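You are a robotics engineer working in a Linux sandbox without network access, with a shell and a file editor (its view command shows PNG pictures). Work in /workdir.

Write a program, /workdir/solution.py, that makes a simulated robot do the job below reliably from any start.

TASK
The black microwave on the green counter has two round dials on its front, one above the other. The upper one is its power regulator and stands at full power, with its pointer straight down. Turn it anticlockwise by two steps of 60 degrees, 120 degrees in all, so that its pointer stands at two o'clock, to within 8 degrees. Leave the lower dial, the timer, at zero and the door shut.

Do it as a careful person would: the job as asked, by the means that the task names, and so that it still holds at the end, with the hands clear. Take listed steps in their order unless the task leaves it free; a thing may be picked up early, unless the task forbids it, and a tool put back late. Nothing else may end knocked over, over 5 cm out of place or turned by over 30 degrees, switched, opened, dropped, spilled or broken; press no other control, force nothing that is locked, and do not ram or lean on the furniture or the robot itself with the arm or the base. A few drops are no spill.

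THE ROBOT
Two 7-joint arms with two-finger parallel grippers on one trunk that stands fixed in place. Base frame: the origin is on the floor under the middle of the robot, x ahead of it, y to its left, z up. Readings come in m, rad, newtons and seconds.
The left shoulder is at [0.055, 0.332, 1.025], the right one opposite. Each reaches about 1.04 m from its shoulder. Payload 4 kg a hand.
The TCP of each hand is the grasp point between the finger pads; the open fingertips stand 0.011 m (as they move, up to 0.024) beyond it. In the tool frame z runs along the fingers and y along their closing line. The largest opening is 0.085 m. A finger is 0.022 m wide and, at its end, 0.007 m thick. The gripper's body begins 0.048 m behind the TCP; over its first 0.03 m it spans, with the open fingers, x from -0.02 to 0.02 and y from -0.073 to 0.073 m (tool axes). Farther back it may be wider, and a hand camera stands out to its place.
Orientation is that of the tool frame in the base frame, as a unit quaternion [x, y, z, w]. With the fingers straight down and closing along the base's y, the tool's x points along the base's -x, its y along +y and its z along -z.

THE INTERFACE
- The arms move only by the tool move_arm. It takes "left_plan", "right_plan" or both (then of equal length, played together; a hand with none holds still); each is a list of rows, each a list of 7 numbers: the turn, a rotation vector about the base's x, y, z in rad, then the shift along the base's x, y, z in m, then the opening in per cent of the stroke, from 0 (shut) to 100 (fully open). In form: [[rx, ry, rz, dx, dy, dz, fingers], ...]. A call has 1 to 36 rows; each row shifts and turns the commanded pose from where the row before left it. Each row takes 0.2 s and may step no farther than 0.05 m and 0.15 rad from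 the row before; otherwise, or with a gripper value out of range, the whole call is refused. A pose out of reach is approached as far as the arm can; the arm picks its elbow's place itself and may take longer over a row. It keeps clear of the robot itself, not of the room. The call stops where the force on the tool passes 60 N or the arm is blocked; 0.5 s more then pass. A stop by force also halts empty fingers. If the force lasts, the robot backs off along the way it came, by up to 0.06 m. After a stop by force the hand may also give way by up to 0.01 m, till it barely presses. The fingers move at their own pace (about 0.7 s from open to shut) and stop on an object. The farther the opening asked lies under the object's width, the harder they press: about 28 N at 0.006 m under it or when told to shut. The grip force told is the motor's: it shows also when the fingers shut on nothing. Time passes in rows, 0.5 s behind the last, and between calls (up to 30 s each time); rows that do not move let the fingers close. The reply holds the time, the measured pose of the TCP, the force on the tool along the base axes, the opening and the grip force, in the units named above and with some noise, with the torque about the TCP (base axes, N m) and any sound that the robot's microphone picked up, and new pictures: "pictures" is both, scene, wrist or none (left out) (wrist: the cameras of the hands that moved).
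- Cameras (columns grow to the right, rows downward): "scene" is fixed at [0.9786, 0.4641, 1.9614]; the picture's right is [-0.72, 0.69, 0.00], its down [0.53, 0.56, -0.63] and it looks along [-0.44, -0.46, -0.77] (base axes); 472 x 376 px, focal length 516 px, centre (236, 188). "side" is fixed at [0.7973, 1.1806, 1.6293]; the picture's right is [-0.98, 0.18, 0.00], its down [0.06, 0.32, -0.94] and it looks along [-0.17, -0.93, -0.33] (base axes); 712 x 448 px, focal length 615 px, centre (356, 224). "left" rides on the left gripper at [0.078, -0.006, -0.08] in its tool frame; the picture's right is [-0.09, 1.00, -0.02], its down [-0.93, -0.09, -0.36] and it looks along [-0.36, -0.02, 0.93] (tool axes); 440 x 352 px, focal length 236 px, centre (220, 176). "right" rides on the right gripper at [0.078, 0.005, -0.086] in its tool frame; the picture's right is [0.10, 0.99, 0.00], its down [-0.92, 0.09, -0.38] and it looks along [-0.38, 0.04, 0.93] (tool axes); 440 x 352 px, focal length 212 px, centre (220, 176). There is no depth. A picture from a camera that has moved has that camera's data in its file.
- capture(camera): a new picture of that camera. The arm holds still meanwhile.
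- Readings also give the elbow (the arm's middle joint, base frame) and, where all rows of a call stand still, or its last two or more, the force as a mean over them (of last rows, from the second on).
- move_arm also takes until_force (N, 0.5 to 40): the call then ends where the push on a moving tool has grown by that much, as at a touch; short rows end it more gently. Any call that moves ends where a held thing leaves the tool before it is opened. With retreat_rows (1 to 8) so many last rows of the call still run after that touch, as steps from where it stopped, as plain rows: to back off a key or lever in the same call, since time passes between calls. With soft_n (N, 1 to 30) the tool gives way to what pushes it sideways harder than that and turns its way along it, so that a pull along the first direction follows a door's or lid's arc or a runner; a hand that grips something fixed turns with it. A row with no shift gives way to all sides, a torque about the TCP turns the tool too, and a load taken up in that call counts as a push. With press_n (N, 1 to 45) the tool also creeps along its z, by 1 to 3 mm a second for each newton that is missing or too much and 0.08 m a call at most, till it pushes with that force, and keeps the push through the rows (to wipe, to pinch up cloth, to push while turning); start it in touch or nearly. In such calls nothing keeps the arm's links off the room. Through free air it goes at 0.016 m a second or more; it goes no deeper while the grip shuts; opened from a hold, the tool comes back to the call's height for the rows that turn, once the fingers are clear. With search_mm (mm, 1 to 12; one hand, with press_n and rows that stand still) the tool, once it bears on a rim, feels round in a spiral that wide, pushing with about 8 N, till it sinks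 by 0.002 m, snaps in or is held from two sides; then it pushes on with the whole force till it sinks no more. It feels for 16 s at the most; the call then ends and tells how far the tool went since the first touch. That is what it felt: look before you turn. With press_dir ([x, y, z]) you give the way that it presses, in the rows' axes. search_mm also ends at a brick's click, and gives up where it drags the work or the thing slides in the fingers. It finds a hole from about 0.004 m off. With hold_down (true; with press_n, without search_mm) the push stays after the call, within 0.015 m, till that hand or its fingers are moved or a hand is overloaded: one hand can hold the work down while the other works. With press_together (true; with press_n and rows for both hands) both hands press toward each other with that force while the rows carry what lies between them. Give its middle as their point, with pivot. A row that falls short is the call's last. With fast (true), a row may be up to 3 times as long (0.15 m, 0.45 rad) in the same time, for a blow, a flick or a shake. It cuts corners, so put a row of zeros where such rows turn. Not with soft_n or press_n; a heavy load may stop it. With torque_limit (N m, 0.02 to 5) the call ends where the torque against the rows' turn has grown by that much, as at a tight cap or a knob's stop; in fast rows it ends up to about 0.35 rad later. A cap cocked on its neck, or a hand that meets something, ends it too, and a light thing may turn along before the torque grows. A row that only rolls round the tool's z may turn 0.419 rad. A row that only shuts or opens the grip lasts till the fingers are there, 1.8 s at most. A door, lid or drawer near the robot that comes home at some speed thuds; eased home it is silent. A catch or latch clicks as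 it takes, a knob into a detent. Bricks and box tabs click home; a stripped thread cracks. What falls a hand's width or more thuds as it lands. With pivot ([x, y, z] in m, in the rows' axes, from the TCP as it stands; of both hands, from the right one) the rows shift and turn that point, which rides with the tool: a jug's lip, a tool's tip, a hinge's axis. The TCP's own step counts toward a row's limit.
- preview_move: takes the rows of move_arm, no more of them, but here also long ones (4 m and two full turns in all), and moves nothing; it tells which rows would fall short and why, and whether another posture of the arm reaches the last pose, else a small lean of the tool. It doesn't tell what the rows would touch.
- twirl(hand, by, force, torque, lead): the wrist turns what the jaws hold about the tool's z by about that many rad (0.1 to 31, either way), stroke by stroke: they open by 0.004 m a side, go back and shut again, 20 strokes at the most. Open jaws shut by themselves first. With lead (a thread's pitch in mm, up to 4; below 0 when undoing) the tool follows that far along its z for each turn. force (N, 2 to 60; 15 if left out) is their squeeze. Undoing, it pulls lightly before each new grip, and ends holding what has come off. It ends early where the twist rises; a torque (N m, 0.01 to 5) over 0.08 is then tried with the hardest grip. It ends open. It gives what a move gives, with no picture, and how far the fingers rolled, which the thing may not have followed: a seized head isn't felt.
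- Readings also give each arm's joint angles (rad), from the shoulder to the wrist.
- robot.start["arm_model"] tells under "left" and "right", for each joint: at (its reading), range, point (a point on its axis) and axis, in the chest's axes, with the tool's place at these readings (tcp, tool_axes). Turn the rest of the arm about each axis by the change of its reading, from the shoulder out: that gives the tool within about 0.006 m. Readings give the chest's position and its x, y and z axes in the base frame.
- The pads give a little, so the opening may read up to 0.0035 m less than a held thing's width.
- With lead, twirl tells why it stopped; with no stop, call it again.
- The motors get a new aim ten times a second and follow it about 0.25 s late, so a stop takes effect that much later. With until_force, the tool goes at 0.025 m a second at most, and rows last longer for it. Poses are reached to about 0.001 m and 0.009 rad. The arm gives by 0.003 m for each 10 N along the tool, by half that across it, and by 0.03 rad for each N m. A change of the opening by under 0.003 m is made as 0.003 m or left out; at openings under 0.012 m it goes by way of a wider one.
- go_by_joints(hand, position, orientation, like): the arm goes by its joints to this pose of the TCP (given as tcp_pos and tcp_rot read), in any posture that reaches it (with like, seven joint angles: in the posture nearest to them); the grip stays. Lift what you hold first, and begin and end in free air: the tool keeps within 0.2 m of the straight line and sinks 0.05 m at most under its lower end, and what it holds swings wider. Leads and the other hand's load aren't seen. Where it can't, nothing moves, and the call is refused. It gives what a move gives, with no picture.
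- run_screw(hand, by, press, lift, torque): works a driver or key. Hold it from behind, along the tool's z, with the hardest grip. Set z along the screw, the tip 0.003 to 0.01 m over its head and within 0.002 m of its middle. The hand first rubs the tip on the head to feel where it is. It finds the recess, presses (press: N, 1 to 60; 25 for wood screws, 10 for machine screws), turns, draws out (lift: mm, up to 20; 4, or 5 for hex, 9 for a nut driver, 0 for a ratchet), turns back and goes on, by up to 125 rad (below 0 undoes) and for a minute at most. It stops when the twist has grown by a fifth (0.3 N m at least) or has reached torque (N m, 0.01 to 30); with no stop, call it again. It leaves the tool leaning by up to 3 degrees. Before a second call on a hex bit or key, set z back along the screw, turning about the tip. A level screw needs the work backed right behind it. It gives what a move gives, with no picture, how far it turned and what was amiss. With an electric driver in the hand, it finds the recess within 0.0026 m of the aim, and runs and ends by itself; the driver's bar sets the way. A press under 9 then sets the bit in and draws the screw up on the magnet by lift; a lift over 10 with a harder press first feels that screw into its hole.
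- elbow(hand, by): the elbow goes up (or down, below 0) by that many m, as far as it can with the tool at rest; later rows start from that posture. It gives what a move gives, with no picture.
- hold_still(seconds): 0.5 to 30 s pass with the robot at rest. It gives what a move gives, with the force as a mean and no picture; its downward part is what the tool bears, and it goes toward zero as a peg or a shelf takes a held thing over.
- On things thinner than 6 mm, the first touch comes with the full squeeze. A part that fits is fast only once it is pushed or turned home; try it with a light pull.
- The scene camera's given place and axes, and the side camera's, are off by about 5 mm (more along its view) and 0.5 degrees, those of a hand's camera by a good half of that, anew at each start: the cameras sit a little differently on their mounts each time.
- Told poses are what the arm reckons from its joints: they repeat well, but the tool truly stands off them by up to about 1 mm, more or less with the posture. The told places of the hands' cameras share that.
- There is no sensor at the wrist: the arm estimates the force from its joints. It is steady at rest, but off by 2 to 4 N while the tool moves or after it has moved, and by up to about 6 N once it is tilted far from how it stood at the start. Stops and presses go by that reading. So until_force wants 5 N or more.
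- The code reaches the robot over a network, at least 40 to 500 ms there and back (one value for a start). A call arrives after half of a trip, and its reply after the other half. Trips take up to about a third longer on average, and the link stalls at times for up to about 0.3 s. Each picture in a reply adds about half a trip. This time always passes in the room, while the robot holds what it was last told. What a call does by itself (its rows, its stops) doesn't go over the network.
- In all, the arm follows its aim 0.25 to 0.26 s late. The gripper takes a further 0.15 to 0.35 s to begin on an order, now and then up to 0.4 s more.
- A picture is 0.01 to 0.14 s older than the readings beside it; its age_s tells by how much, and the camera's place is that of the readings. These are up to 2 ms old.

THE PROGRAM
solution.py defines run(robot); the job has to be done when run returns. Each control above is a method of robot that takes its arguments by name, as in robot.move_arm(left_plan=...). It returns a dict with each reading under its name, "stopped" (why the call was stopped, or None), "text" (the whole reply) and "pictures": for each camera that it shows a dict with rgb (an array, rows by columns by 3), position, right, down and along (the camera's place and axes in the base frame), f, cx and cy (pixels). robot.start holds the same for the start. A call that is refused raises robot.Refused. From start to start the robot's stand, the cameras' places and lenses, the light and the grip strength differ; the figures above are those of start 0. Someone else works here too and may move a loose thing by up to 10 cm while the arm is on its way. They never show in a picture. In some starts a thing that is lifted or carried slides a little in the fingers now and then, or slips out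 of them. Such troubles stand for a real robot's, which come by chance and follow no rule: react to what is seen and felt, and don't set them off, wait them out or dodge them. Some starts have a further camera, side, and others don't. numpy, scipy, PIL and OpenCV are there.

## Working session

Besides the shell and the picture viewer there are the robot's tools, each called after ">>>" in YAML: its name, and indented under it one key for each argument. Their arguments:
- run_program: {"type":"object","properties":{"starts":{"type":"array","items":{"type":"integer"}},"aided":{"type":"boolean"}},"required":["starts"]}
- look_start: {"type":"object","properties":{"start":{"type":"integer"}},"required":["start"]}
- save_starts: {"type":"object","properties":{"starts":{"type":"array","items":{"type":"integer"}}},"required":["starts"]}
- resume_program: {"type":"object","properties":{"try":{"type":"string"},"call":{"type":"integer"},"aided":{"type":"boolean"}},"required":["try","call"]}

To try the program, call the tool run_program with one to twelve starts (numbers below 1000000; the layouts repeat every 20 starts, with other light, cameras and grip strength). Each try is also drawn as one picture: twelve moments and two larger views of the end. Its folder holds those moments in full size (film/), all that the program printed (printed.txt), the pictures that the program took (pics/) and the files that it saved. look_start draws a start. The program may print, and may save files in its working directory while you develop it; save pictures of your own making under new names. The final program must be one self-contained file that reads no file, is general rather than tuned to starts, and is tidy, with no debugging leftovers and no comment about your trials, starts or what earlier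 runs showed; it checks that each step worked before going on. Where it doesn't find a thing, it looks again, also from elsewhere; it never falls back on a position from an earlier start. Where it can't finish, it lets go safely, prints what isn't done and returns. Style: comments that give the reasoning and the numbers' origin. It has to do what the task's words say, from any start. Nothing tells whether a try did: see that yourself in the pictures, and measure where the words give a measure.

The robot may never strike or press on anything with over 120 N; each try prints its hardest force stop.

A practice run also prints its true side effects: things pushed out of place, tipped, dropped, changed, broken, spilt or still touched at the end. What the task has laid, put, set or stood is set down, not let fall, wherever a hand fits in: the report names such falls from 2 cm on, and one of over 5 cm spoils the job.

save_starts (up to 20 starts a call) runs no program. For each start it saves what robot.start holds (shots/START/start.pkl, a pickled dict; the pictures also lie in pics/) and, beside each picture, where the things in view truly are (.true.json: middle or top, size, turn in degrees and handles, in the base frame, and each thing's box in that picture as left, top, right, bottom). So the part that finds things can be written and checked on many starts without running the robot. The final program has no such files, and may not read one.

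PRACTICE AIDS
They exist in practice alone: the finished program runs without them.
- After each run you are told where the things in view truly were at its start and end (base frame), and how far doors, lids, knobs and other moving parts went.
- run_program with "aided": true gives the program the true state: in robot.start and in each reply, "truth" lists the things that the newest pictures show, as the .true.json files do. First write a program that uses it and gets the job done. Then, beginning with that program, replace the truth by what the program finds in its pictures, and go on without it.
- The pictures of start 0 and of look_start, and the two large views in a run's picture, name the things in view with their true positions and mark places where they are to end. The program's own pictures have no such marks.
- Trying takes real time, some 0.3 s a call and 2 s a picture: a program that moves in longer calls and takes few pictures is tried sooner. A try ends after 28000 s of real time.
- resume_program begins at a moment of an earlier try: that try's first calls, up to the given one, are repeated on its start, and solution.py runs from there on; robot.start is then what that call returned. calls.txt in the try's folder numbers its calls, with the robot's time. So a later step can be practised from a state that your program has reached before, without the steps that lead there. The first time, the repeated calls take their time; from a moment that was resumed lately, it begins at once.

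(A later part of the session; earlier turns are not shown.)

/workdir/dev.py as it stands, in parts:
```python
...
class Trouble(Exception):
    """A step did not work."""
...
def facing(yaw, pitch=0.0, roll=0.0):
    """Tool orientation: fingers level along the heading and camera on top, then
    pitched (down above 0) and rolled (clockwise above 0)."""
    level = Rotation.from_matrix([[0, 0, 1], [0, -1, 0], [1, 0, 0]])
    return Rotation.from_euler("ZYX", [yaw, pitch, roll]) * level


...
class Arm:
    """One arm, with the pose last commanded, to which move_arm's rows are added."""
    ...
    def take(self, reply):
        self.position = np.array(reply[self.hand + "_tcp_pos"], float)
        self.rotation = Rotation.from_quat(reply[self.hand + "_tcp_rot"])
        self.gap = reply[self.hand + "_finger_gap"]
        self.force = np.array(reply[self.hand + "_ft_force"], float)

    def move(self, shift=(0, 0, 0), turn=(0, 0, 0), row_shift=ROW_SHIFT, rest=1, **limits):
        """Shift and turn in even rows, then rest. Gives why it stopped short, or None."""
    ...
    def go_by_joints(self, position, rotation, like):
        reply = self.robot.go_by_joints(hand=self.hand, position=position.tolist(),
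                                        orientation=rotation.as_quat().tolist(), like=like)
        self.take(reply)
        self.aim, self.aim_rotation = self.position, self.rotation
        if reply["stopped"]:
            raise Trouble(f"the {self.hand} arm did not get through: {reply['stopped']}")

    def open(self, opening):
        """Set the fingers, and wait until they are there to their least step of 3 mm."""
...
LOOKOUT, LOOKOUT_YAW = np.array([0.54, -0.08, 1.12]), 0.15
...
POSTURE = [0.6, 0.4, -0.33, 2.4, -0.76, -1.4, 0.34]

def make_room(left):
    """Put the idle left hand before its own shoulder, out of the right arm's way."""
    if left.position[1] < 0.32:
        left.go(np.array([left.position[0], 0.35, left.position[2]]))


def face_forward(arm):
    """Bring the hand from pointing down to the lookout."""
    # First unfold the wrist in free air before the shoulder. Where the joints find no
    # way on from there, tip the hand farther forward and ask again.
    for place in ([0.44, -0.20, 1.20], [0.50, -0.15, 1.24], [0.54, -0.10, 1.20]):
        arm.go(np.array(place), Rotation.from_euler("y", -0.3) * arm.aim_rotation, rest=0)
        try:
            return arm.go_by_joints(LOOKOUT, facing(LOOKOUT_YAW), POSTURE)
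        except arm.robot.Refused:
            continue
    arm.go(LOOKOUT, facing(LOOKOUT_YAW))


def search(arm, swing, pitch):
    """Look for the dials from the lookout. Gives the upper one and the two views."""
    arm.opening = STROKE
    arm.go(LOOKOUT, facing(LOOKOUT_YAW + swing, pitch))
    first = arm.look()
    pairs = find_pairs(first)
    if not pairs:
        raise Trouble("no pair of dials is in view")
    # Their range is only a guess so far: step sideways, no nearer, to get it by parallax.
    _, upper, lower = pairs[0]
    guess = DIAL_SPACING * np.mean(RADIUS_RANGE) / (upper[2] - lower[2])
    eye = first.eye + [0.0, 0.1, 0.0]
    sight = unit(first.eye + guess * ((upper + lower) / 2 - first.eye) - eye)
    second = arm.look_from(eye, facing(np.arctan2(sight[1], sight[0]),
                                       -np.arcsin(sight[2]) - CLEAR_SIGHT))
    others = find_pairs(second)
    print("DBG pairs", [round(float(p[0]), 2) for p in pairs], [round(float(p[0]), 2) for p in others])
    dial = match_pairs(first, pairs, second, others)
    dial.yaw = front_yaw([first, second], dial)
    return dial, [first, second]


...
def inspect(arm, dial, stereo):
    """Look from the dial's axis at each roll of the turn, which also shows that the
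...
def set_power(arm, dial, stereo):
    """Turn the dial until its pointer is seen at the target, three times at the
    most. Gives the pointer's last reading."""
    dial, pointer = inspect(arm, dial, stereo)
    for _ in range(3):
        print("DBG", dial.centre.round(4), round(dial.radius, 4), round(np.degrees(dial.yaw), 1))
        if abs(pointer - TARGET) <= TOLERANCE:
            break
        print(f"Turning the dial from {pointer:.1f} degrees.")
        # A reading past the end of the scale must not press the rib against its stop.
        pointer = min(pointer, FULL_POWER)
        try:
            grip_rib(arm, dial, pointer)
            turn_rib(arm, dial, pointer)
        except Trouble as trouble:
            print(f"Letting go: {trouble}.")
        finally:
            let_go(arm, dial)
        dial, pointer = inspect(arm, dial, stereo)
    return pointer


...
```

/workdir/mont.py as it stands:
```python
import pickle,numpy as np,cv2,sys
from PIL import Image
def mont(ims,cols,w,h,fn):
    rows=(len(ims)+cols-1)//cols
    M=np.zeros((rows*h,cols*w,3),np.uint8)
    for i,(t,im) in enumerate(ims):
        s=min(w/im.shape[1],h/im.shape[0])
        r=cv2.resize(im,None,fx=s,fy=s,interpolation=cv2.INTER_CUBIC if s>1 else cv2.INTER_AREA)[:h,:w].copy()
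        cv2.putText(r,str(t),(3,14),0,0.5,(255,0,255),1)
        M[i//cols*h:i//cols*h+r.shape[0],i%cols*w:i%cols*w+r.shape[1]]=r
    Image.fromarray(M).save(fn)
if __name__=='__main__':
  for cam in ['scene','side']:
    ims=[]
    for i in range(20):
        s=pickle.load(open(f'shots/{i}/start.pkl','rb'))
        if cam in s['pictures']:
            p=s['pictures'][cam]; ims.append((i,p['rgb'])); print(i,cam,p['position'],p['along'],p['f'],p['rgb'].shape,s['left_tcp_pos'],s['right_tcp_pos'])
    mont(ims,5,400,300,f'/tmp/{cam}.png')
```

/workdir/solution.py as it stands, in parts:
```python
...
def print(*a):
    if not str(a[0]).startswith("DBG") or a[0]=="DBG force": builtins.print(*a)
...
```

```bash
cd /workdir; python3 - <<'E'
s=open('dev.py').read()
def rep(a,b):
    global s
    assert s.count(a)==1,a
    s=s.replace(a,b)
def between(a,b,new):
    global s
    i=s.index(a);j=s.index(b,i) if b else len(s)
    s=s[:i]+new+s[j:]
between("def make_room","def search",'''def make_room(left):
    """Put the idle left hand before its own shoulder, out of the right arm's way."""
    for _ in range(3):
        if left.position[1] > 0.3:
            return
        left.move([0.0, 0.35 - left.position[1], 0.0])
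    raise Trouble("the left hand cannot get out of the way")


def face_forward(arm):
    """Bring the hand from pointing down to the lookout, in POSTURE if it can be had.

    The joints do not find a way there from every pose. So the hand goes by stages
    through the free air before the shoulder, and asks again after each."""
    tipped = Rotation.from_euler("y", -0.3) * arm.aim_rotation    # unfolds the wrist
    # Two quarter turns bring the camera round, toward the middle of the last joint's range.
    quarter = Rotation.from_euler("z", np.sign(arm.joints[6]) * np.pi / 2)
    place = np.array([0.44, -0.20, 1.20])
    for position, rotation in ((place, tipped), (place, tipped * quarter),
                               (place, tipped * quarter * quarter),
                               (LOOKOUT, facing(LOOKOUT_YAW, 0.6))):
        arm.move(position - arm.aim, (rotation * arm.aim_rotation.inv()).as_rotvec(), rest=0)
        try:
            arm.go_by_joints(LOOKOUT, facing(LOOKOUT_YAW), POSTURE)
            return
        except arm.robot.Refused:
            continue
    print("Going on in the arm's present posture.")


''')
rep('''        self.force = np.array(reply[self.hand + "_ft_force"], float)
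''','''        self.joints = reply[self.hand + "_joint angles"]
''')
rep('''three times at the
    most. Gives the pointer's last reading."""
    dial, pointer = inspect(arm, dial, stereo)
    for _ in range(3):''','''four times at the
    most. Gives the pointer's last reading."""
    dial, pointer = inspect(arm, dial, stereo)
    for _ in range(4):''')
s=''.join(l for l in s.splitlines(True) if 'DBG' not in l)
open('final.py','w').write(s)
open('solution.py','w').write(s+'''

_run=run
def run(robot):
    def no(self,*a):
        print(self.position,self.joints); raise robot.Refused('x')
    Arm.go_by_joints=no
    _run(robot)
''')
E
```

```text
(no output)
```

>>> run_program:
  starts: [3,19,8]
  aided: true

```text
start 3: the program ran to its end; ended at 82 s after 37 calls; force stops 0; side effects: none; picture: runs/007_start3/film.png
truly, at the start (base frame, m): microwave power dial middle [0.876, 0.012, 1.179], turned to 180.0 degrees (shut 0.0, open 180.0)
truly, at the end (base frame, m): microwave power dial middle [0.876, 0.012, 1.179], turned to 60.0 degrees (shut 0.0, open 180.0); microwave timer dial middle [0.876, 0.012, 1.075], turned to -0.0 degrees (shut 0.0, open 300.0); microwave door middle [0.902, 0.259, 1.122], turned to 0.0 degrees (shut 0.0, open 100.0)
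truly, parts that move: microwave power dial turns from 0 (shut) to 180 (open) degrees: 180 at the start, 60 to 180 on the way, 60 at the end; microwave timer dial turns from 0 (shut) to 300 (open) degrees: -0 at the start, -0 to -0 on the way, -0 at the end; microwave door turns from 0 (shut) to 100 (open) degrees: 0 at the start, 0 to 0 on the way, 0 at the end; microwave turntable turns from 0 (shut) to 90 (open) degrees: 0 at the start, 0 to 0 on the way, 0 at the end; mini oven door turns from 0 (shut) to 88 (open) degrees: -0 at the start, -0 to -0 on the way, -0 at the end
[ 0.4399 -0.1999  1.1999] [-1.641, -0.518, -1.189, 1.37, -0.6, 1.644, -2.852]
[ 0.4394 -0.1999  1.1998] [-1.489, -0.22, -1.529, 1.374, -0.201, 1.47, -1.651]
[ 0.44   -0.2003  1.2001] [-1.641, -0.094, -1.876, 1.372, -0.016, 1.447, -0.25]
[ 0.5402 -0.0804  1.1204] [-1.417, -0.22, -1.918, 1.955, 0.681, 0.271, -1.035]
Going on in the arm's present posture.
Turning the dial from 179.5 degrees.
Done: the pointer stands at 60.0 degrees, at two o'clock.

start 19: the program ran to its end; ended at 79 s after 37 calls; force stops 0; side effects: none; picture: runs/007_start19/film.png
truly, at the start (base frame, m): microwave power dial middle [0.837, 0.049, 1.179], turned to 180.0 degrees (shut 0.0, open 180.0)
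truly, at the end (base frame, m): microwave power dial middle [0.837, 0.049, 1.179], turned to 59.8 degrees (shut 0.0, open 180.0); microwave timer dial middle [0.837, 0.049, 1.076], turned to -0.0 degrees (shut 0.0, open 300.0); microwave door middle [0.844, 0.295, 1.122], turned to 0.0 degrees (shut 0.0, open 100.0)
truly, parts that move: microwave power dial turns from 0 (shut) to 180 (open) degrees: 180 at the start, 59.8 to 180 on the way, 59.8 at the end; microwave timer dial turns from 0 (shut) to 300 (open) degrees: -0 at the start, -0 to -0 on the way, -0 at the end; mini oven door turns from 0 (shut) to 88 (open) degrees: -0 at the start, -0 to -0 on the way, -0 at the end; microwave door turns from 0 (shut) to 100 (open) degrees: 0 at the start, 0 to 0 on the way, 0 at the end; microwave turntable turns from 0 (shut) to 90 (open) degrees: 0 at the start, 0 to 0 on the way, 0 at the end
[ 0.4404 -0.2002  1.2   ] [2.283, -0.401, 1.281, 1.417, 0.637, 1.646, 2.255]
[ 0.44   -0.2005  1.1995] [1.894, -0.091, 1.375, 1.428, 0.236, 1.466, 1.066]
[ 0.4401 -0.1998  1.2001] [1.618, -0.03, 1.182, 1.421, 0.15, 1.459, -0.431]
[ 0.5404 -0.0809  1.12  ] [1.761, 0.115, 1.131, 2.007, 1.037, 0.387, -1.386]
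Going on in the arm's present posture.
Turning the dial from 180.0 degrees.
Done: the pointer stands at 59.5 degrees, at two o'clock.

start 8: the program ran to its end; ended at 82 s after 38 calls; force stops 0; side effects: none; picture: runs/007_start8/film.png
truly, at the start (base frame, m): microwave power dial middle [0.859, -0.125, 1.162], turned to 180.0 degrees (shut 0.0, open 180.0)
truly, at the end (base frame, m): microwave power dial middle [0.859, -0.125, 1.162], turned to 60.1 degrees (shut 0.0, open 180.0); microwave timer dial middle [0.859, -0.125, 1.059], turned to -0.0 degrees (shut 0.0, open 300.0); microwave door middle [0.912, 0.114, 1.105], turned to 0.0 degrees (shut 0.0, open 100.0)
truly, parts that move: microwave power dial turns from 0 (shut) to 180 (open) degrees: 180 at the start, 60.1 to 180 on the way, 60.1 at the end; microwave timer dial turns from 0 (shut) to 300 (open) degrees: -0 at the start, -0 to -0 on the way, -0 at the end; microwave door turns from 0 (shut) to 100 (open) degrees: 0 at the start, 0 to 0 on the way, 0 at the end; microwave turntable turns from 0 (shut) to 90 (open) degrees: 0 at the start, 0 to 0 on the way, 0 at the end; mini oven door turns from 0 (shut) to 88 (open) degrees: -0 at the start, -0 to -0 on the way, -0 at the end
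[ 0.4399 -0.2005  1.2004] [0.403, 0.016, -0.01, 1.393, 0.115, 1.461, 2.735]
[ 0.4402 -0.2004  1.2003] [0.405, 0.016, -0.012, 1.395, 0.12, 1.457, 1.152]
[ 0.4397 -0.2004  1.2003] [0.41, 0.016, -0.012, 1.393, 0.126, 1.461, -0.428]
[ 0.5403 -0.08    1.1204] [0.737, 0.084, -0.014, 1.976, 1.203, 0.529, -1.522]
Going on in the arm's present posture.
Turning the dial from 180.5 degrees.
Done: the pointer stands at 60.0 degrees, at two o'clock.
```

```bash
cd /workdir; cp final.py solution.py; grep -n -i "DBG\|truth\|pickle\|[^._]open(" solution.py; python3 -m pyflakes solution.py 2>/dev/null; wc -l solution.py
```

```text
389:    def open(self, opening):
608 solution.py
```

>>> run_program:
  starts: [1010,2012,3015,4016,5017,6018,7004,8001,9005,10013]

```text
start 1010: the program ran to its end; ended at 88 s after 36 calls; force stops 0; side effects: none; picture: runs/008_start1010/film.png
truly, at the start (base frame, m): microwave power dial middle [0.882, -0.016, 1.051], turned to 180.0 degrees (shut 0.0, open 180.0)
truly, at the end (base frame, m): microwave power dial middle [0.882, -0.016, 1.051], turned to 59.8 degrees (shut 0.0, open 180.0); microwave timer dial middle [0.882, -0.016, 0.958], turned to -0.0 degrees (shut 0.0, open 300.0); microwave door middle [0.913, 0.203, 1.0], turned to 0.0 degrees (shut 0.0, open 100.0)
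truly, parts that move: microwave power dial turns from 0 (shut) to 180 (open) degrees: 180 at the start, 59.8 to 180 on the way, 59.8 at the end; microwave timer dial turns from 0 (shut) to 300 (open) degrees: -0 at the start, -0 to -0 on the way, -0 at the end; microwave door turns from 0 (shut) to 100 (open) degrees: 0 at the start, 0 to 0 on the way, 0 at the end; microwave turntable turns from 0 (shut) to 90 (open) degrees: 0 at the start, 0 to 0 on the way, 0 at the end; dial turns from 0 (shut) to 355 (open) degrees: 0 at the start, 0 to 0 on the way, 0 at the end; mini oven door turns from 0 (shut) to 88 (open) degrees: -0 at the start, -0 to -0 on the way, -0 at the end
Turning the dial from 180.0 degrees.
Done: the pointer stands at 59.5 degrees, at two o'clock.

start 2012: the program ran to its end; ended at 87 s after 36 calls; force stops 0; side effects: none; picture: runs/008_start2012/film.png
truly, at the start (base frame, m): microwave power dial middle [0.886, 0.058, 1.049], turned to 180.0 degrees (shut 0.0, open 180.0)
truly, at the end (base frame, m): microwave power dial middle [0.886, 0.058, 1.049], turned to 60.1 degrees (shut 0.0, open 180.0); microwave timer dial middle [0.886, 0.058, 0.955], turned to -0.0 degrees (shut 0.0, open 300.0); microwave door middle [0.902, 0.279, 0.997], turned to 0.0 degrees (shut 0.0, open 100.0)
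truly, parts that move: microwave power dial turns from 0 (shut) to 180 (open) degrees: 180 at the start, 60.1 to 180 on the way, 60.1 at the end; microwave timer dial turns from 0 (shut) to 300 (open) degrees: -0 at the start, -0 to -0 on the way, -0 at the end; microwave door turns from 0 (shut) to 100 (open) degrees: 0 at the start, 0 to 0 on the way, 0 at the end; microwave turntable turns from 0 (shut) to 90 (open) degrees: 0 at the start, 0 to 0 on the way, 0 at the end; dial turns from 0 (shut) to 355 (open) degrees: 0 at the start, 0 to 0 on the way, 0 at the end; mini oven door turns from 0 (shut) to 88 (open) degrees: -0 at the start, -0 to -0 on the way, -0 at the end
Turning the dial from 180.5 degrees.
Done: the pointer stands at 60.0 degrees, at two o'clock.

start 3015: the program ran to its end; ended at 81 s after 36 calls; force stops 0; side effects: none; picture: runs/008_start3015/film.png
truly, at the start (base frame, m): microwave power dial middle [0.852, -0.028, 1.136], turned to 180.0 degrees (shut 0.0, open 180.0)
truly, at the end (base frame, m): microwave power dial middle [0.852, -0.028, 1.136], turned to 59.8 degrees (shut 0.0, open 180.0); microwave timer dial middle [0.852, -0.028, 1.037], turned to -0.0 degrees (shut 0.0, open 300.0); microwave door middle [0.886, 0.207, 1.081], turned to 0.0 degrees (shut 0.0, open 100.0)
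truly, parts that move: microwave power dial turns from 0 (shut) to 180 (open) degrees: 180 at the start, 59.8 to 180 on the way, 59.8 at the end; microwave timer dial turns from 0 (shut) to 300 (open) degrees: -0 at the start, -0 to -0 on the way, -0 at the end; microwave door turns from 0 (shut) to 100 (open) degrees: 0 at the start, 0 to 0 on the way, 0 at the end; microwave turntable turns from 0 (shut) to 90 (open) degrees: 0 at the start, 0 to 0 on the way, 0 at the end; mini oven door turns from 0 (shut) to 88 (open) degrees: -0 at the start, -0 to -0 on the way, -0 at the end
Turning the dial from 180.0 degrees.
Done: the pointer stands at 59.5 degrees, at two o'clock.

start 4016: the program ran to its end; ended at 91 s after 36 calls; force stops 0; side effects: none; picture: runs/008_start4016/film.png
truly, at the start (base frame, m): microwave power dial middle [0.855, 0.021, 1.127], turned to 180.0 degrees (shut 0.0, open 180.0)
truly, at the end (base frame, m): microwave power dial middle [0.855, 0.021, 1.127], turned to 60.0 degrees (shut 0.0, open 180.0); microwave timer dial middle [0.855, 0.021, 1.027], turned to -0.0 degrees (shut 0.0, open 300.0); microwave door middle [0.886, 0.257, 1.072], turned to 0.0 degrees (shut 0.0, open 100.0)
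truly, parts that move: microwave power dial turns from 0 (shut) to 180 (open) degrees: 180 at the start, 60 to 180 on the way, 60 at the end; microwave timer dial turns from 0 (shut) to 300 (open) degrees: -0 at the start, -0 to -0 on the way, -0 at the end; mini oven door turns from 0 (shut) to 88 (open) degrees: -0 at the start, -0 to -0 on the way, -0 at the end; microwave door turns from 0 (shut) to 100 (open) degrees: 0 at the start, 0 to 0 on the way, 0 at the end; microwave turntable turns from 0 (shut) to 90 (open) degrees: 0 at the start, 0 to 0 on the way, 0 at the end
Turning the dial from 179.5 degrees.
Done: the pointer stands at 60.0 degrees, at two o'clock.

start 5017: the program ran to its end; ended at 80 s after 36 calls; force stops 0; side effects: none; picture: runs/008_start5017/film.png
truly, at the start (base frame, m): microwave power dial middle [0.835, 0.041, 1.026], turned to 180.0 degrees (shut 0.0, open 180.0)
truly, at the end (base frame, m): microwave power dial middle [0.835, 0.041, 1.026], turned to 60.1 degrees (shut 0.0, open 180.0); microwave timer dial middle [0.835, 0.041, 0.937], turned to -0.0 degrees (shut 0.0, open 300.0); microwave door middle [0.843, 0.254, 0.977], turned to 0.0 degrees (shut 0.0, open 100.0); mini oven door middle [0.905, -0.275, 0.979], turned to -0.0 degrees (shut 0.0, open 88.0)
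truly, parts that move: microwave power dial turns from 0 (shut) to 180 (open) degrees: 180 at the start, 59.9 to 180 on the way, 60.1 at the end; microwave timer dial turns from 0 (shut) to 300 (open) degrees: -0 at the start, -0 to -0 on the way, -0 at the end; mini oven door turns from 0 (shut) to 88 (open) degrees: -0 at the start, -0 to -0 on the way, -0 at the end; microwave door turns from 0 (shut) to 100 (open) degrees: 0 at the start, 0 to 0 on the way, 0 at the end; microwave turntable turns from 0 (shut) to 90 (open) degrees: 0 at the start, 0 to 0 on the way, 0 at the end; dial turns from 0 (shut) to 355 (open) degrees: 0 at the start, 0 to 0 on the way, 0 at the end
Turning the dial from 179.5 degrees.
Done: the pointer stands at 60.0 degrees, at two o'clock.

start 6018: the program ran to its end; ended at 86 s after 36 calls; force stops 0; side effects: none; picture: runs/008_start6018/film.png
truly, at the start (base frame, m): microwave power dial middle [0.862, 0.037, 1.16], turned to 180.0 degrees (shut 0.0, open 180.0)
truly, at the end (base frame, m): microwave power dial middle [0.862, 0.037, 1.16], turned to 59.8 degrees (shut 0.0, open 180.0); microwave timer dial middle [0.862, 0.037, 1.058], turned to -0.0 degrees (shut 0.0, open 300.0); microwave door middle [0.89, 0.278, 1.104], turned to 0.0 degrees (shut 0.0, open 100.0)
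truly, parts that move: microwave power dial turns from 0 (shut) to 180 (open) degrees: 180 at the start, 59.8 to 180 on the way, 59.8 at the end; microwave timer dial turns from 0 (shut) to 300 (open) degrees: -0 at the start, -0 to -0 on the way, -0 at the end; mini oven door turns from 0 (shut) to 88 (open) degrees: -0 at the start, -0 to -0 on the way, -0 at the end; microwave door turns from 0 (shut) to 100 (open) degrees: 0 at the start, 0 to 0 on the way, 0 at the end; microwave turntable turns from 0 (shut) to 90 (open) degrees: 0 at the start, 0 to 0 on the way, 0 at the end
Turning the dial from 179.5 degrees.
Done: the pointer stands at 59.5 degrees, at two o'clock.

start 7004: the program ran to its end; ended at 81 s after 35 calls; force stops 0; side effects: none; picture: runs/008_start7004/film.png
truly, at the start (base frame, m): microwave power dial middle [0.854, -0.002, 1.17], turned to 180.0 degrees (shut 0.0, open 180.0); dial middle [0.766, 0.503, 1.014], turned to 0.0 degrees (shut 0.0, open 355.0)
truly, at the end (base frame, m): microwave power dial middle [0.854, -0.002, 1.17], turned to 59.8 degrees (shut 0.0, open 180.0); microwave timer dial middle [0.854, -0.002, 1.067], turned to -0.0 degrees (shut 0.0, open 300.0); microwave door middle [0.882, 0.243, 1.114], turned to 0.0 degrees (shut 0.0, open 100.0); dial middle [0.766, 0.503, 1.014], turned to 0.0 degrees (shut 0.0, open 355.0)
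truly, parts that move: microwave power dial turns from 0 (shut) to 180 (open) degrees: 180 at the start, 59.7 to 180 on the way, 59.8 at the end; dial turns from 0 (shut) to 355 (open) degrees: 0 at the start, 0 to 0 on the way, 0 at the end; microwave timer dial turns from 0 (shut) to 300 (open) degrees: -0 at the start, -0 to -0 on the way, -0 at the end; microwave door turns from 0 (shut) to 100 (open) degrees: 0 at the start, 0 to 0 on the way, 0 at the end; microwave turntable turns from 0 (shut) to 90 (open) degrees: 0 at the start, 0 to 0 on the way, 0 at the end; mini oven door turns from 0 (shut) to 88 (open) degrees: -0 at the start, -0 to -0 on the way, -0 at the end
Turning the dial from 180.0 degrees.
Done: the pointer stands at 59.5 degrees, at two o'clock.

start 8001: the program ran to its end; ended at 83 s after 36 calls; force stops 0; side effects: none; picture: runs/008_start8001/film.png
truly, at the start (base frame, m): microwave power dial middle [0.853, -0.09, 1.034], turned to 180.0 degrees (shut 0.0, open 180.0)
truly, at the end (base frame, m): microwave power dial middle [0.853, -0.09, 1.034], turned to 59.7 degrees (shut 0.0, open 180.0); microwave timer dial middle [0.853, -0.09, 0.943], turned to -0.0 degrees (shut 0.0, open 300.0); microwave door middle [0.901, 0.121, 0.984], turned to 0.0 degrees (shut 0.0, open 100.0); mini oven door middle [0.862, -0.418, 0.986], turned to -0.0 degrees (shut 0.0, open 88.0)
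truly, parts that move: microwave power dial turns from 0 (shut) to 180 (open) degrees: 180 at the start, 59.7 to 180 on the way, 59.7 at the end; microwave timer dial turns from 0 (shut) to 300 (open) degrees: -0 at the start, -0 to -0 on the way, -0 at the end; microwave door turns from 0 (shut) to 100 (open) degrees: 0 at the start, 0 to 0 on the way, 0 at the end; microwave turntable turns from 0 (shut) to 90 (open) degrees: 0 at the start, 0 to 0 on the way, 0 at the end; mini oven door turns from 0 (shut) to 88 (open) degrees: -0 at the start, -0 to -0 on the way, -0 at the end; dial turns from 0 (shut) to 355 (open) degrees: 0 at the start, 0 to 0 on the way, 0 at the end
Turning the dial from 180.0 degrees.
Done: the pointer stands at 60.0 degrees, at two o'clock.

start 9005: the program ran to its end; ended at 77 s after 35 calls; force stops 0; side effects: none; picture: runs/008_start9005/film.png
truly, at the start (base frame, m): microwave power dial middle [0.843, -0.106, 1.182], turned to 180.0 degrees (shut 0.0, open 180.0); dial middle [0.797, 0.412, 1.026], turned to 0.0 degrees (shut 0.0, open 355.0)
truly, at the end (base frame, m): microwave power dial middle [0.843, -0.106, 1.182], turned to 59.5 degrees (shut 0.0, open 180.0); microwave timer dial middle [0.843, -0.106, 1.079], turned to -0.0 degrees (shut 0.0, open 300.0); microwave door middle [0.891, 0.135, 1.125], turned to 0.0 degrees (shut 0.0, open 100.0); dial middle [0.797, 0.412, 1.026], turned to 0.0 degrees (shut 0.0, open 355.0)
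truly, parts that move: microwave power dial turns from 0 (shut) to 180 (open) degrees: 180 at the start, 59.5 to 180 on the way, 59.5 at the end; dial turns from 0 (shut) to 355 (open) degrees: 0 at the start, 0 to 0 on the way, 0 at the end; microwave timer dial turns from 0 (shut) to 300 (open) degrees: -0 at the start, -0 to -0 on the way, -0 at the end; microwave door turns from 0 (shut) to 100 (open) degrees: 0 at the start, 0 to 0 on the way, 0 at the end; microwave turntable turns from 0 (shut) to 90 (open) degrees: 0 at the start, 0 to 0 on the way, 0 at the end; mini oven door turns from 0 (shut) to 88 (open) degrees: -0 at the start, -0 to -0 on the way, -0 at the end
Turning the dial from 180.5 degrees.
Done: the pointer stands at 59.5 degrees, at two o'clock.

start 10013: the program ran to its end; ended at 80 s after 36 calls; force stops 0; side effects: none; picture: runs/008_start10013/film.png
truly, at the start (base frame, m): microwave power dial middle [0.845, -0.01, 1.134], turned to 180.0 degrees (shut 0.0, open 180.0)
truly, at the end (base frame, m): microwave power dial middle [0.845, -0.01, 1.134], turned to 60.3 degrees (shut 0.0, open 180.0); microwave timer dial middle [0.845, -0.01, 1.034], turned to -0.0 degrees (shut 0.0, open 300.0); microwave door middle [0.865, 0.228, 1.079], turned to 0.0 degrees (shut 0.0, open 100.0)
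truly, parts that move: microwave power dial turns from 0 (shut) to 180 (open) degrees: 180 at the start, 60.3 to 180 on the way, 60.3 at the end; microwave timer dial turns from 0 (shut) to 300 (open) degrees: -0 at the start, -0 to -0 on the way, -0 at the end; microwave door turns from 0 (shut) to 100 (open) degrees: 0 at the start, 0 to 0 on the way, 0 at the end; microwave turntable turns from 0 (shut) to 90 (open) degrees: 0 at the start, 0 to 0 on the way, 0 at the end; mini oven door turns from 0 (shut) to 88 (open) degrees: -0 at the start, -0 to -0 on the way, -0 at the end
Turning the dial from 180.0 degrees.
Done: the pointer stands at 60.0 degrees, at two o'clock.
```

>>> run_program:
  starts: [11000,12002,13003,14006,15007,16008,17009,18011,19014,20019]

```text
start 11000: the program ran to its end; ended at 84 s after 35 calls; force stops 0; side effects: none; picture: runs/009_start11000/film.png
truly, at the start (base frame, m): microwave power dial middle [0.897, -0.045, 1.177], turned to 180.0 degrees (shut 0.0, open 180.0)
truly, at the end (base frame, m): microwave power dial middle [0.897, -0.045, 1.177], turned to 59.9 degrees (shut 0.0, open 180.0); microwave timer dial middle [0.897, -0.045, 1.073], turned to -0.0 degrees (shut 0.0, open 300.0); microwave door middle [0.934, 0.198, 1.12], turned to 0.0 degrees (shut 0.0, open 100.0)
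truly, parts that move: microwave power dial turns from 0 (shut) to 180 (open) degrees: 180 at the start, 59.9 to 180 on the way, 59.9 at the end; microwave timer dial turns from 0 (shut) to 300 (open) degrees: -0 at the start, -0 to -0 on the way, -0 at the end; microwave door turns from 0 (shut) to 100 (open) degrees: 0 at the start, 0 to 0 on the way, 0 at the end; microwave turntable turns from 0 (shut) to 90 (open) degrees: 0 at the start, 0 to 0 on the way, 0 at the end; mini oven door turns from 0 (shut) to 88 (open) degrees: -0 at the start, -0 to -0 on the way, -0 at the end
Turning the dial from 179.5 degrees.
Done: the pointer stands at 59.5 degrees, at two o'clock.

start 12002: the program ran to its end; ended at 86 s after 36 calls; force stops 0; side effects: none; picture: runs/009_start12002/film.png
truly, at the start (base frame, m): microwave power dial middle [0.905, -0.085, 1.15], turned to 180.0 degrees (shut 0.0, open 180.0)
truly, at the end (base frame, m): microwave power dial middle [0.905, -0.085, 1.15], turned to 59.9 degrees (shut 0.0, open 180.0); microwave timer dial middle [0.905, -0.085, 1.049], turned to -0.0 degrees (shut 0.0, open 300.0); microwave door middle [0.952, 0.151, 1.095], turned to 0.0 degrees (shut 0.0, open 100.0)
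truly, parts that move: microwave power dial turns from 0 (shut) to 180 (open) degrees: 180 at the start, 59.9 to 180 on the way, 59.9 at the end; microwave timer dial turns from 0 (shut) to 300 (open) degrees: -0 at the start, -0 to -0 on the way, -0 at the end; microwave door turns from 0 (shut) to 100 (open) degrees: 0 at the start, 0 to 0 on the way, 0 at the end; microwave turntable turns from 0 (shut) to 90 (open) degrees: 0 at the start, 0 to 0 on the way, 0 at the end; mini oven door turns from 0 (shut) to 88 (open) degrees: -0 at the start, -0 to -0 on the way, -0 at the end
Turning the dial from 180.5 degrees.
Done: the pointer stands at 60.0 degrees, at two o'clock.

start 13003: the program ran to its end; ended at 79 s after 35 calls; force stops 0; side effects: none; picture: runs/009_start13003/film.png
truly, at the start (base frame, m): microwave power dial middle [0.876, 0.012, 1.179], turned to 180.0 degrees (shut 0.0, open 180.0); mini oven door middle [0.931, -0.359, 1.125], turned to -0.0 degrees (shut 0.0, open 88.0)
truly, at the end (base frame, m): microwave power dial middle [0.876, 0.012, 1.179], turned to 59.6 degrees (shut 0.0, open 180.0); microwave timer dial middle [0.876, 0.012, 1.075], turned to -0.0 degrees (shut 0.0, open 300.0); microwave door middle [0.902, 0.259, 1.122], turned to 0.0 degrees (shut 0.0, open 100.0)
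truly, parts that move: microwave power dial turns from 0 (shut) to 180 (open) degrees: 180 at the start, 59.6 to 180 on the way, 59.6 at the end; mini oven door turns from 0 (shut) to 88 (open) degrees: -0 at the start, -0 to -0 on the way, -0 at the end; microwave timer dial turns from 0 (shut) to 300 (open) degrees: -0 at the start, -0 to -0 on the way, -0 at the end; microwave door turns from 0 (shut) to 100 (open) degrees: 0 at the start, 0 to 0 on the way, 0 at the end; microwave turntable turns from 0 (shut) to 90 (open) degrees: 0 at the start, 0 to 0 on the way, 0 at the end
Turning the dial from 180.0 degrees.
Done: the pointer stands at 59.5 degrees, at two o'clock.

start 14006: the program ran to its end; ended at 92 s after 36 calls; force stops 0; side effects: none; picture: runs/009_start14006/film.png
truly, at the start (base frame, m): microwave power dial middle [0.866, 0.054, 1.01], turned to 180.0 degrees (shut 0.0, open 180.0)
truly, at the end (base frame, m): microwave power dial middle [0.866, 0.054, 1.01], turned to 59.8 degrees (shut 0.0, open 180.0); microwave timer dial middle [0.866, 0.054, 0.921], turned to -0.0 degrees (shut 0.0, open 300.0); microwave door middle [0.873, 0.267, 0.961], turned to 0.0 degrees (shut 0.0, open 100.0)
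truly, parts that move: microwave power dial turns from 0 (shut) to 180 (open) degrees: 180 at the start, 59.8 to 180 on the way, 59.8 at the end; microwave timer dial turns from 0 (shut) to 300 (open) degrees: -0 at the start, -0 to -0 on the way, -0 at the end; microwave door turns from 0 (shut) to 100 (open) degrees: 0 at the start, 0 to 0 on the way, 0 at the end; microwave turntable turns from 0 (shut) to 90 (open) degrees: 0 at the start, 0 to 0 on the way, 0 at the end; mini oven door turns from 0 (shut) to 88 (open) degrees: -0 at the start, -0 to -0 on the way, -0 at the end; dial turns from 0 (shut) to 355 (open) degrees: 0 at the start, 0 to 0 on the way, 0 at the end
Turning the dial from 180.5 degrees.
Done: the pointer stands at 60.0 degrees, at two o'clock.

start 15007: the program ran to its end; ended at 83 s after 36 calls; force stops 0; side effects: none; picture: runs/009_start15007/film.png
truly, at the start (base frame, m): microwave power dial middle [0.909, -0.034, 1.024], turned to 180.0 degrees (shut 0.0, open 180.0)
truly, at the end (base frame, m): microwave power dial middle [0.909, -0.034, 1.024], turned to 60.1 degrees (shut 0.0, open 180.0); microwave timer dial middle [0.909, -0.034, 0.934], turned to -0.0 degrees (shut 0.0, open 300.0); microwave door middle [0.949, 0.177, 0.974], turned to 0.0 degrees (shut 0.0, open 100.0)
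truly, parts that move: microwave power dial turns from 0 (shut) to 180 (open) degrees: 180 at the start, 60.1 to 180 on the way, 60.1 at the end; microwave timer dial turns from 0 (shut) to 300 (open) degrees: -0 at the start, -0 to -0 on the way, -0 at the end; microwave door turns from 0 (shut) to 100 (open) degrees: 0 at the start, 0 to 0 on the way, 0 at the end; microwave turntable turns from 0 (shut) to 90 (open) degrees: 0 at the start, 0 to 0 on the way, 0 at the end; mini oven door turns from 0 (shut) to 88 (open) degrees: -0 at the start, -0 to -0 on the way, -0 at the end; dial turns from 0 (shut) to 355 (open) degrees: 0 at the start, 0 to 0 on the way, 0 at the end
Turning the dial from 179.5 degrees.
Done: the pointer stands at 60.5 degrees, at two o'clock.

start 16008: the program ran to its end; ended at 92 s after 36 calls; force stops 0; side effects: none; picture: runs/009_start16008/film.png
truly, at the start (base frame, m): microwave power dial middle [0.859, -0.125, 1.162], turned to 180.0 degrees (shut 0.0, open 180.0)
truly, at the end (base frame, m): microwave power dial middle [0.859, -0.125, 1.162], turned to 59.7 degrees (shut 0.0, open 180.0); microwave timer dial middle [0.859, -0.125, 1.059], turned to -0.0 degrees (shut 0.0, open 300.0); microwave door middle [0.912, 0.114, 1.105], turned to 0.0 degrees (shut 0.0, open 100.0)
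truly, parts that move: microwave power dial turns from 0 (shut) to 180 (open) degrees: 180 at the start, 59.7 to 180 on the way, 59.7 at the end; microwave timer dial turns from 0 (shut) to 300 (open) degrees: -0 at the start, -0 to -0 on the way, -0 at the end; microwave door turns from 0 (shut) to 100 (open) degrees: 0 at the start, 0 to 0 on the way, 0 at the end; microwave turntable turns from 0 (shut) to 90 (open) degrees: 0 at the start, 0 to 0 on the way, 0 at the end; mini oven door turns from 0 (shut) to 88 (open) degrees: -0 at the start, -0 to -0 on the way, -0 at the end
Turning the dial from 180.5 degrees.
Done: the pointer stands at 59.5 degrees, at two o'clock.

start 17009: the program ran to its end; ended at 93 s after 36 calls; force stops 0; side effects: none; picture: runs/009_start17009/film.png
truly, at the start (base frame, m): microwave power dial middle [0.834, 0.07, 1.015], turned to 180.0 degrees (shut 0.0, open 180.0)
truly, at the end (base frame, m): microwave power dial middle [0.834, 0.07, 1.015], turned to 59.6 degrees (shut 0.0, open 180.0); microwave timer dial middle [0.834, 0.07, 0.925], turned to -0.0 degrees (shut 0.0, open 300.0); microwave door middle [0.845, 0.283, 0.966], turned to 0.0 degrees (shut 0.0, open 100.0); mini oven door middle [0.9, -0.246, 0.968], turned to -0.0 degrees (shut 0.0, open 88.0)
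truly, parts that move: microwave power dial turns from 0 (shut) to 180 (open) degrees: 180 at the start, 59.6 to 180 on the way, 59.6 at the end; microwave timer dial turns from 0 (shut) to 300 (open) degrees: -0 at the start, -0 to -0 on the way, -0 at the end; mini oven door turns from 0 (shut) to 88 (open) degrees: -0 at the start, -0 to -0 on the way, -0 at the end; microwave door turns from 0 (shut) to 100 (open) degrees: 0 at the start, 0 to 0 on the way, 0 at the end; microwave turntable turns from 0 (shut) to 90 (open) degrees: 0 at the start, 0 to 0 on the way, 0 at the end; dial turns from 0 (shut) to 355 (open) degrees: 0 at the start, 0 to 0 on the way, 0 at the end
Turning the dial from 180.0 degrees.
Done: the pointer stands at 59.5 degrees, at two o'clock.

start 18011: the program ran to its end; ended at 90 s after 36 calls; force stops 0; side effects: none; picture: runs/009_start18011/film.png
truly, at the start (base frame, m): microwave power dial middle [0.842, 0.1, 1.041], turned to 180.0 degrees (shut 0.0, open 180.0)
truly, at the end (base frame, m): microwave power dial middle [0.842, 0.1, 1.041], turned to 60.5 degrees (shut 0.0, open 180.0); microwave timer dial middle [0.842, 0.1, 0.949], turned to -0.0 degrees (shut 0.0, open 300.0); microwave door middle [0.849, 0.32, 0.99], turned to 0.0 degrees (shut 0.0, open 100.0); mini oven door middle [0.916, -0.225, 0.992], turned to -0.0 degrees (shut 0.0, open 88.0)
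truly, parts that move: microwave power dial turns from 0 (shut) to 180 (open) degrees: 180 at the start, 60.5 to 180 on the way, 60.5 at the end; microwave timer dial turns from 0 (shut) to 300 (open) degrees: -0 at the start, -0 to -0 on the way, -0 at the end; mini oven door turns from 0 (shut) to 88 (open) degrees: -0 at the start, -0 to -0 on the way, -0 at the end; microwave door turns from 0 (shut) to 100 (open) degrees: 0 at the start, 0 to 0 on the way, 0 at the end; microwave turntable turns from 0 (shut) to 90 (open) degrees: 0 at the start, 0 to 0 on the way, 0 at the end; dial turns from 0 (shut) to 355 (open) degrees: 0 at the start, 0 to 0 on the way, 0 at the end
Turning the dial from 180.0 degrees.
Done: the pointer stands at 60.5 degrees, at two o'clock.

start 19014: the program ran to its end; ended at 91 s after 36 calls; force stops 0; side effects: none; picture: runs/009_start19014/film.png
truly, at the start (base frame, m): microwave power dial middle [0.855, 0.103, 1.037], turned to 180.0 degrees (shut 0.0, open 180.0)
truly, at the end (base frame, m): microwave power dial middle [0.855, 0.103, 1.037], turned to 60.1 degrees (shut 0.0, open 180.0); microwave timer dial middle [0.855, 0.103, 0.947], turned to -0.0 degrees (shut 0.0, open 300.0); microwave door middle [0.858, 0.319, 0.987], turned to 0.0 degrees (shut 0.0, open 100.0); mini oven door middle [0.932, -0.215, 0.99], turned to -0.0 degrees (shut 0.0, open 88.0)
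truly, parts that move: microwave power dial turns from 0 (shut) to 180 (open) degrees: 180 at the start, 60.1 to 180 on the way, 60.1 at the end; microwave timer dial turns from 0 (shut) to 300 (open) degrees: -0 at the start, -0 to -0 on the way, -0 at the end; mini oven door turns from 0 (shut) to 88 (open) degrees: -0 at the start, -0 to -0 on the way, -0 at the end; microwave door turns from 0 (shut) to 100 (open) degrees: 0 at the start, 0 to 0 on the way, 0 at the end; microwave turntable turns from 0 (shut) to 90 (open) degrees: 0 at the start, 0 to 0 on the way, 0 at the end; dial turns from 0 (shut) to 355 (open) degrees: 0 at the start, 0 to 0 on the way, 0 at the end
Turning the dial from 180.0 degrees.
Done: the pointer stands at 60.0 degrees, at two o'clock.

start 20019: the program ran to its end; ended at 78 s after 35 calls; force stops 0; side effects: none; picture: runs/009_start20019/film.png
truly, at the start (base frame, m): microwave power dial middle [0.837, 0.049, 1.179], turned to 180.0 degrees (shut 0.0, open 180.0); dial middle [0.7, 0.546, 1.023], turned to 0.0 degrees (shut 0.0, open 355.0); kitchen timer middle [0.7, 0.546, 0.99], turned -69.0 degrees; mini oven door middle [0.92, -0.316, 1.125], turned to -0.0 degrees (shut 0.0, open 88.0)
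truly, at the end (base frame, m): microwave power dial middle [0.837, 0.049, 1.179], turned to 60.7 degrees (shut 0.0, open 180.0); microwave timer dial middle [0.837, 0.049, 1.076], turned to -0.0 degrees (shut 0.0, open 300.0); microwave door middle [0.844, 0.295, 1.122], turned to 0.0 degrees (shut 0.0, open 100.0); dial middle [0.7, 0.546, 1.023], turned to 0.0 degrees (shut 0.0, open 355.0); kitchen timer middle [0.7, 0.546, 0.99], turned -69.0 degrees
truly, parts that move: microwave power dial turns from 0 (shut) to 180 (open) degrees: 180 at the start, 60.6 to 180 on the way, 60.7 at the end; dial turns from 0 (shut) to 355 (open) degrees: 0 at the start, 0 to 0 on the way, 0 at the end; mini oven door turns from 0 (shut) to 88 (open) degrees: -0 at the start, -0 to -0 on the way, -0 at the end; microwave timer dial turns from 0 (shut) to 300 (open) degrees: -0 at the start, -0 to -0 on the way, -0 at the end; microwave door turns from 0 (shut) to 100 (open) degrees: 0 at the start, 0 to 0 on the way, 0 at the end; microwave turntable turns from 0 (shut) to 90 (open) degrees: 0 at the start, 0 to 0 on the way, 0 at the end
Turning the dial from 179.0 degrees.
Done: the pointer stands at 60.0 degrees, at two o'clock.
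```

```bash
cd /workdir; python3 - <<'E'
import glob,numpy as np
from PIL import Image
from mont import mont
ims=[]
for d in sorted(glob.glob('runs/00[89]_*')):
    f=sorted(glob.glob(d+'/pics/*right.png'))[-1]
    ims.append((d.split('start')[1],np.array(Image.open(f).convert('RGB'))[90:345,130:310]))
mont(ims,10,190,270,'/tmp/z.png')
E
cmp solution.py runs/009_start20019/solution.py && echo same; grep -n -i "start\|trial\|tried" solution.py
```

```text
same
311:    The rib looks alike after half a turn. The dial starts at full power, the end of
341:        self.take(robot.start)
344:            np.array(robot.start["pictures"][hand]["position"]) - self.position)
```

View /tmp/z.png

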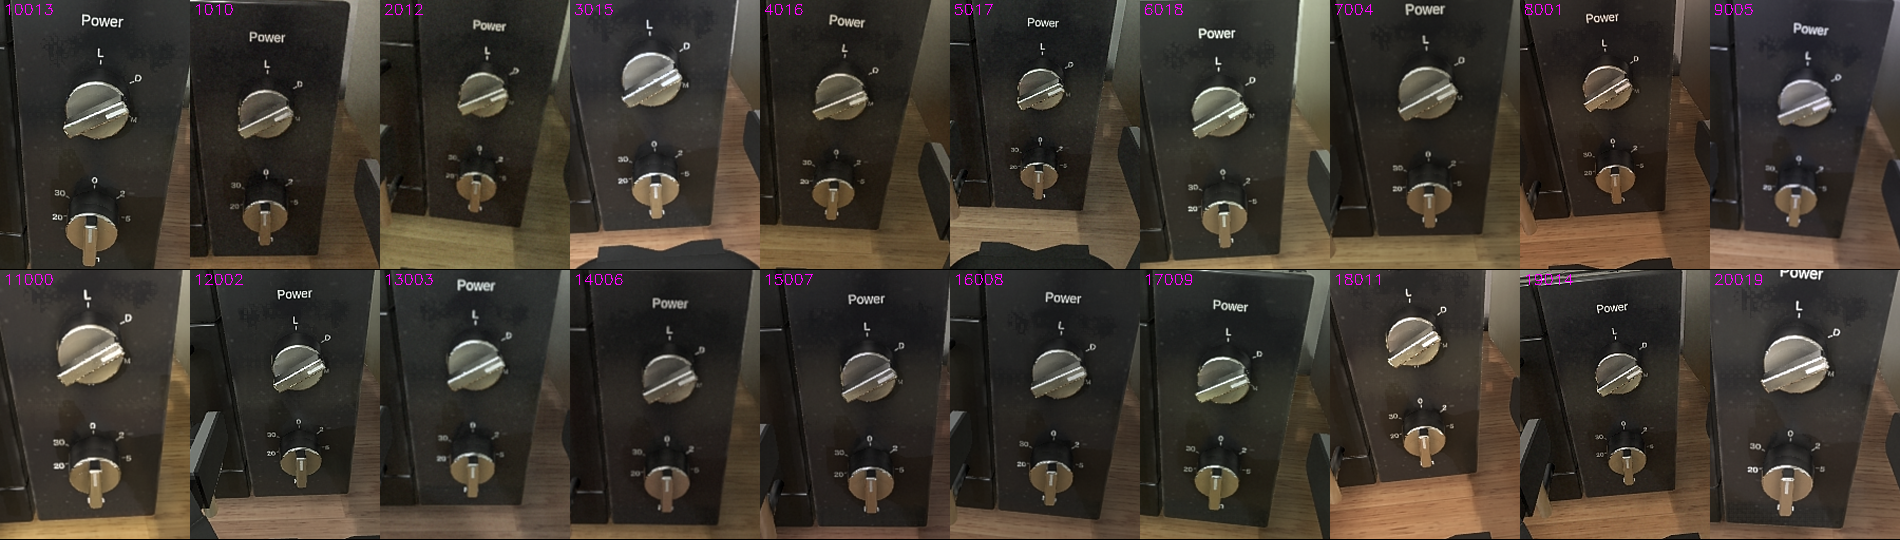

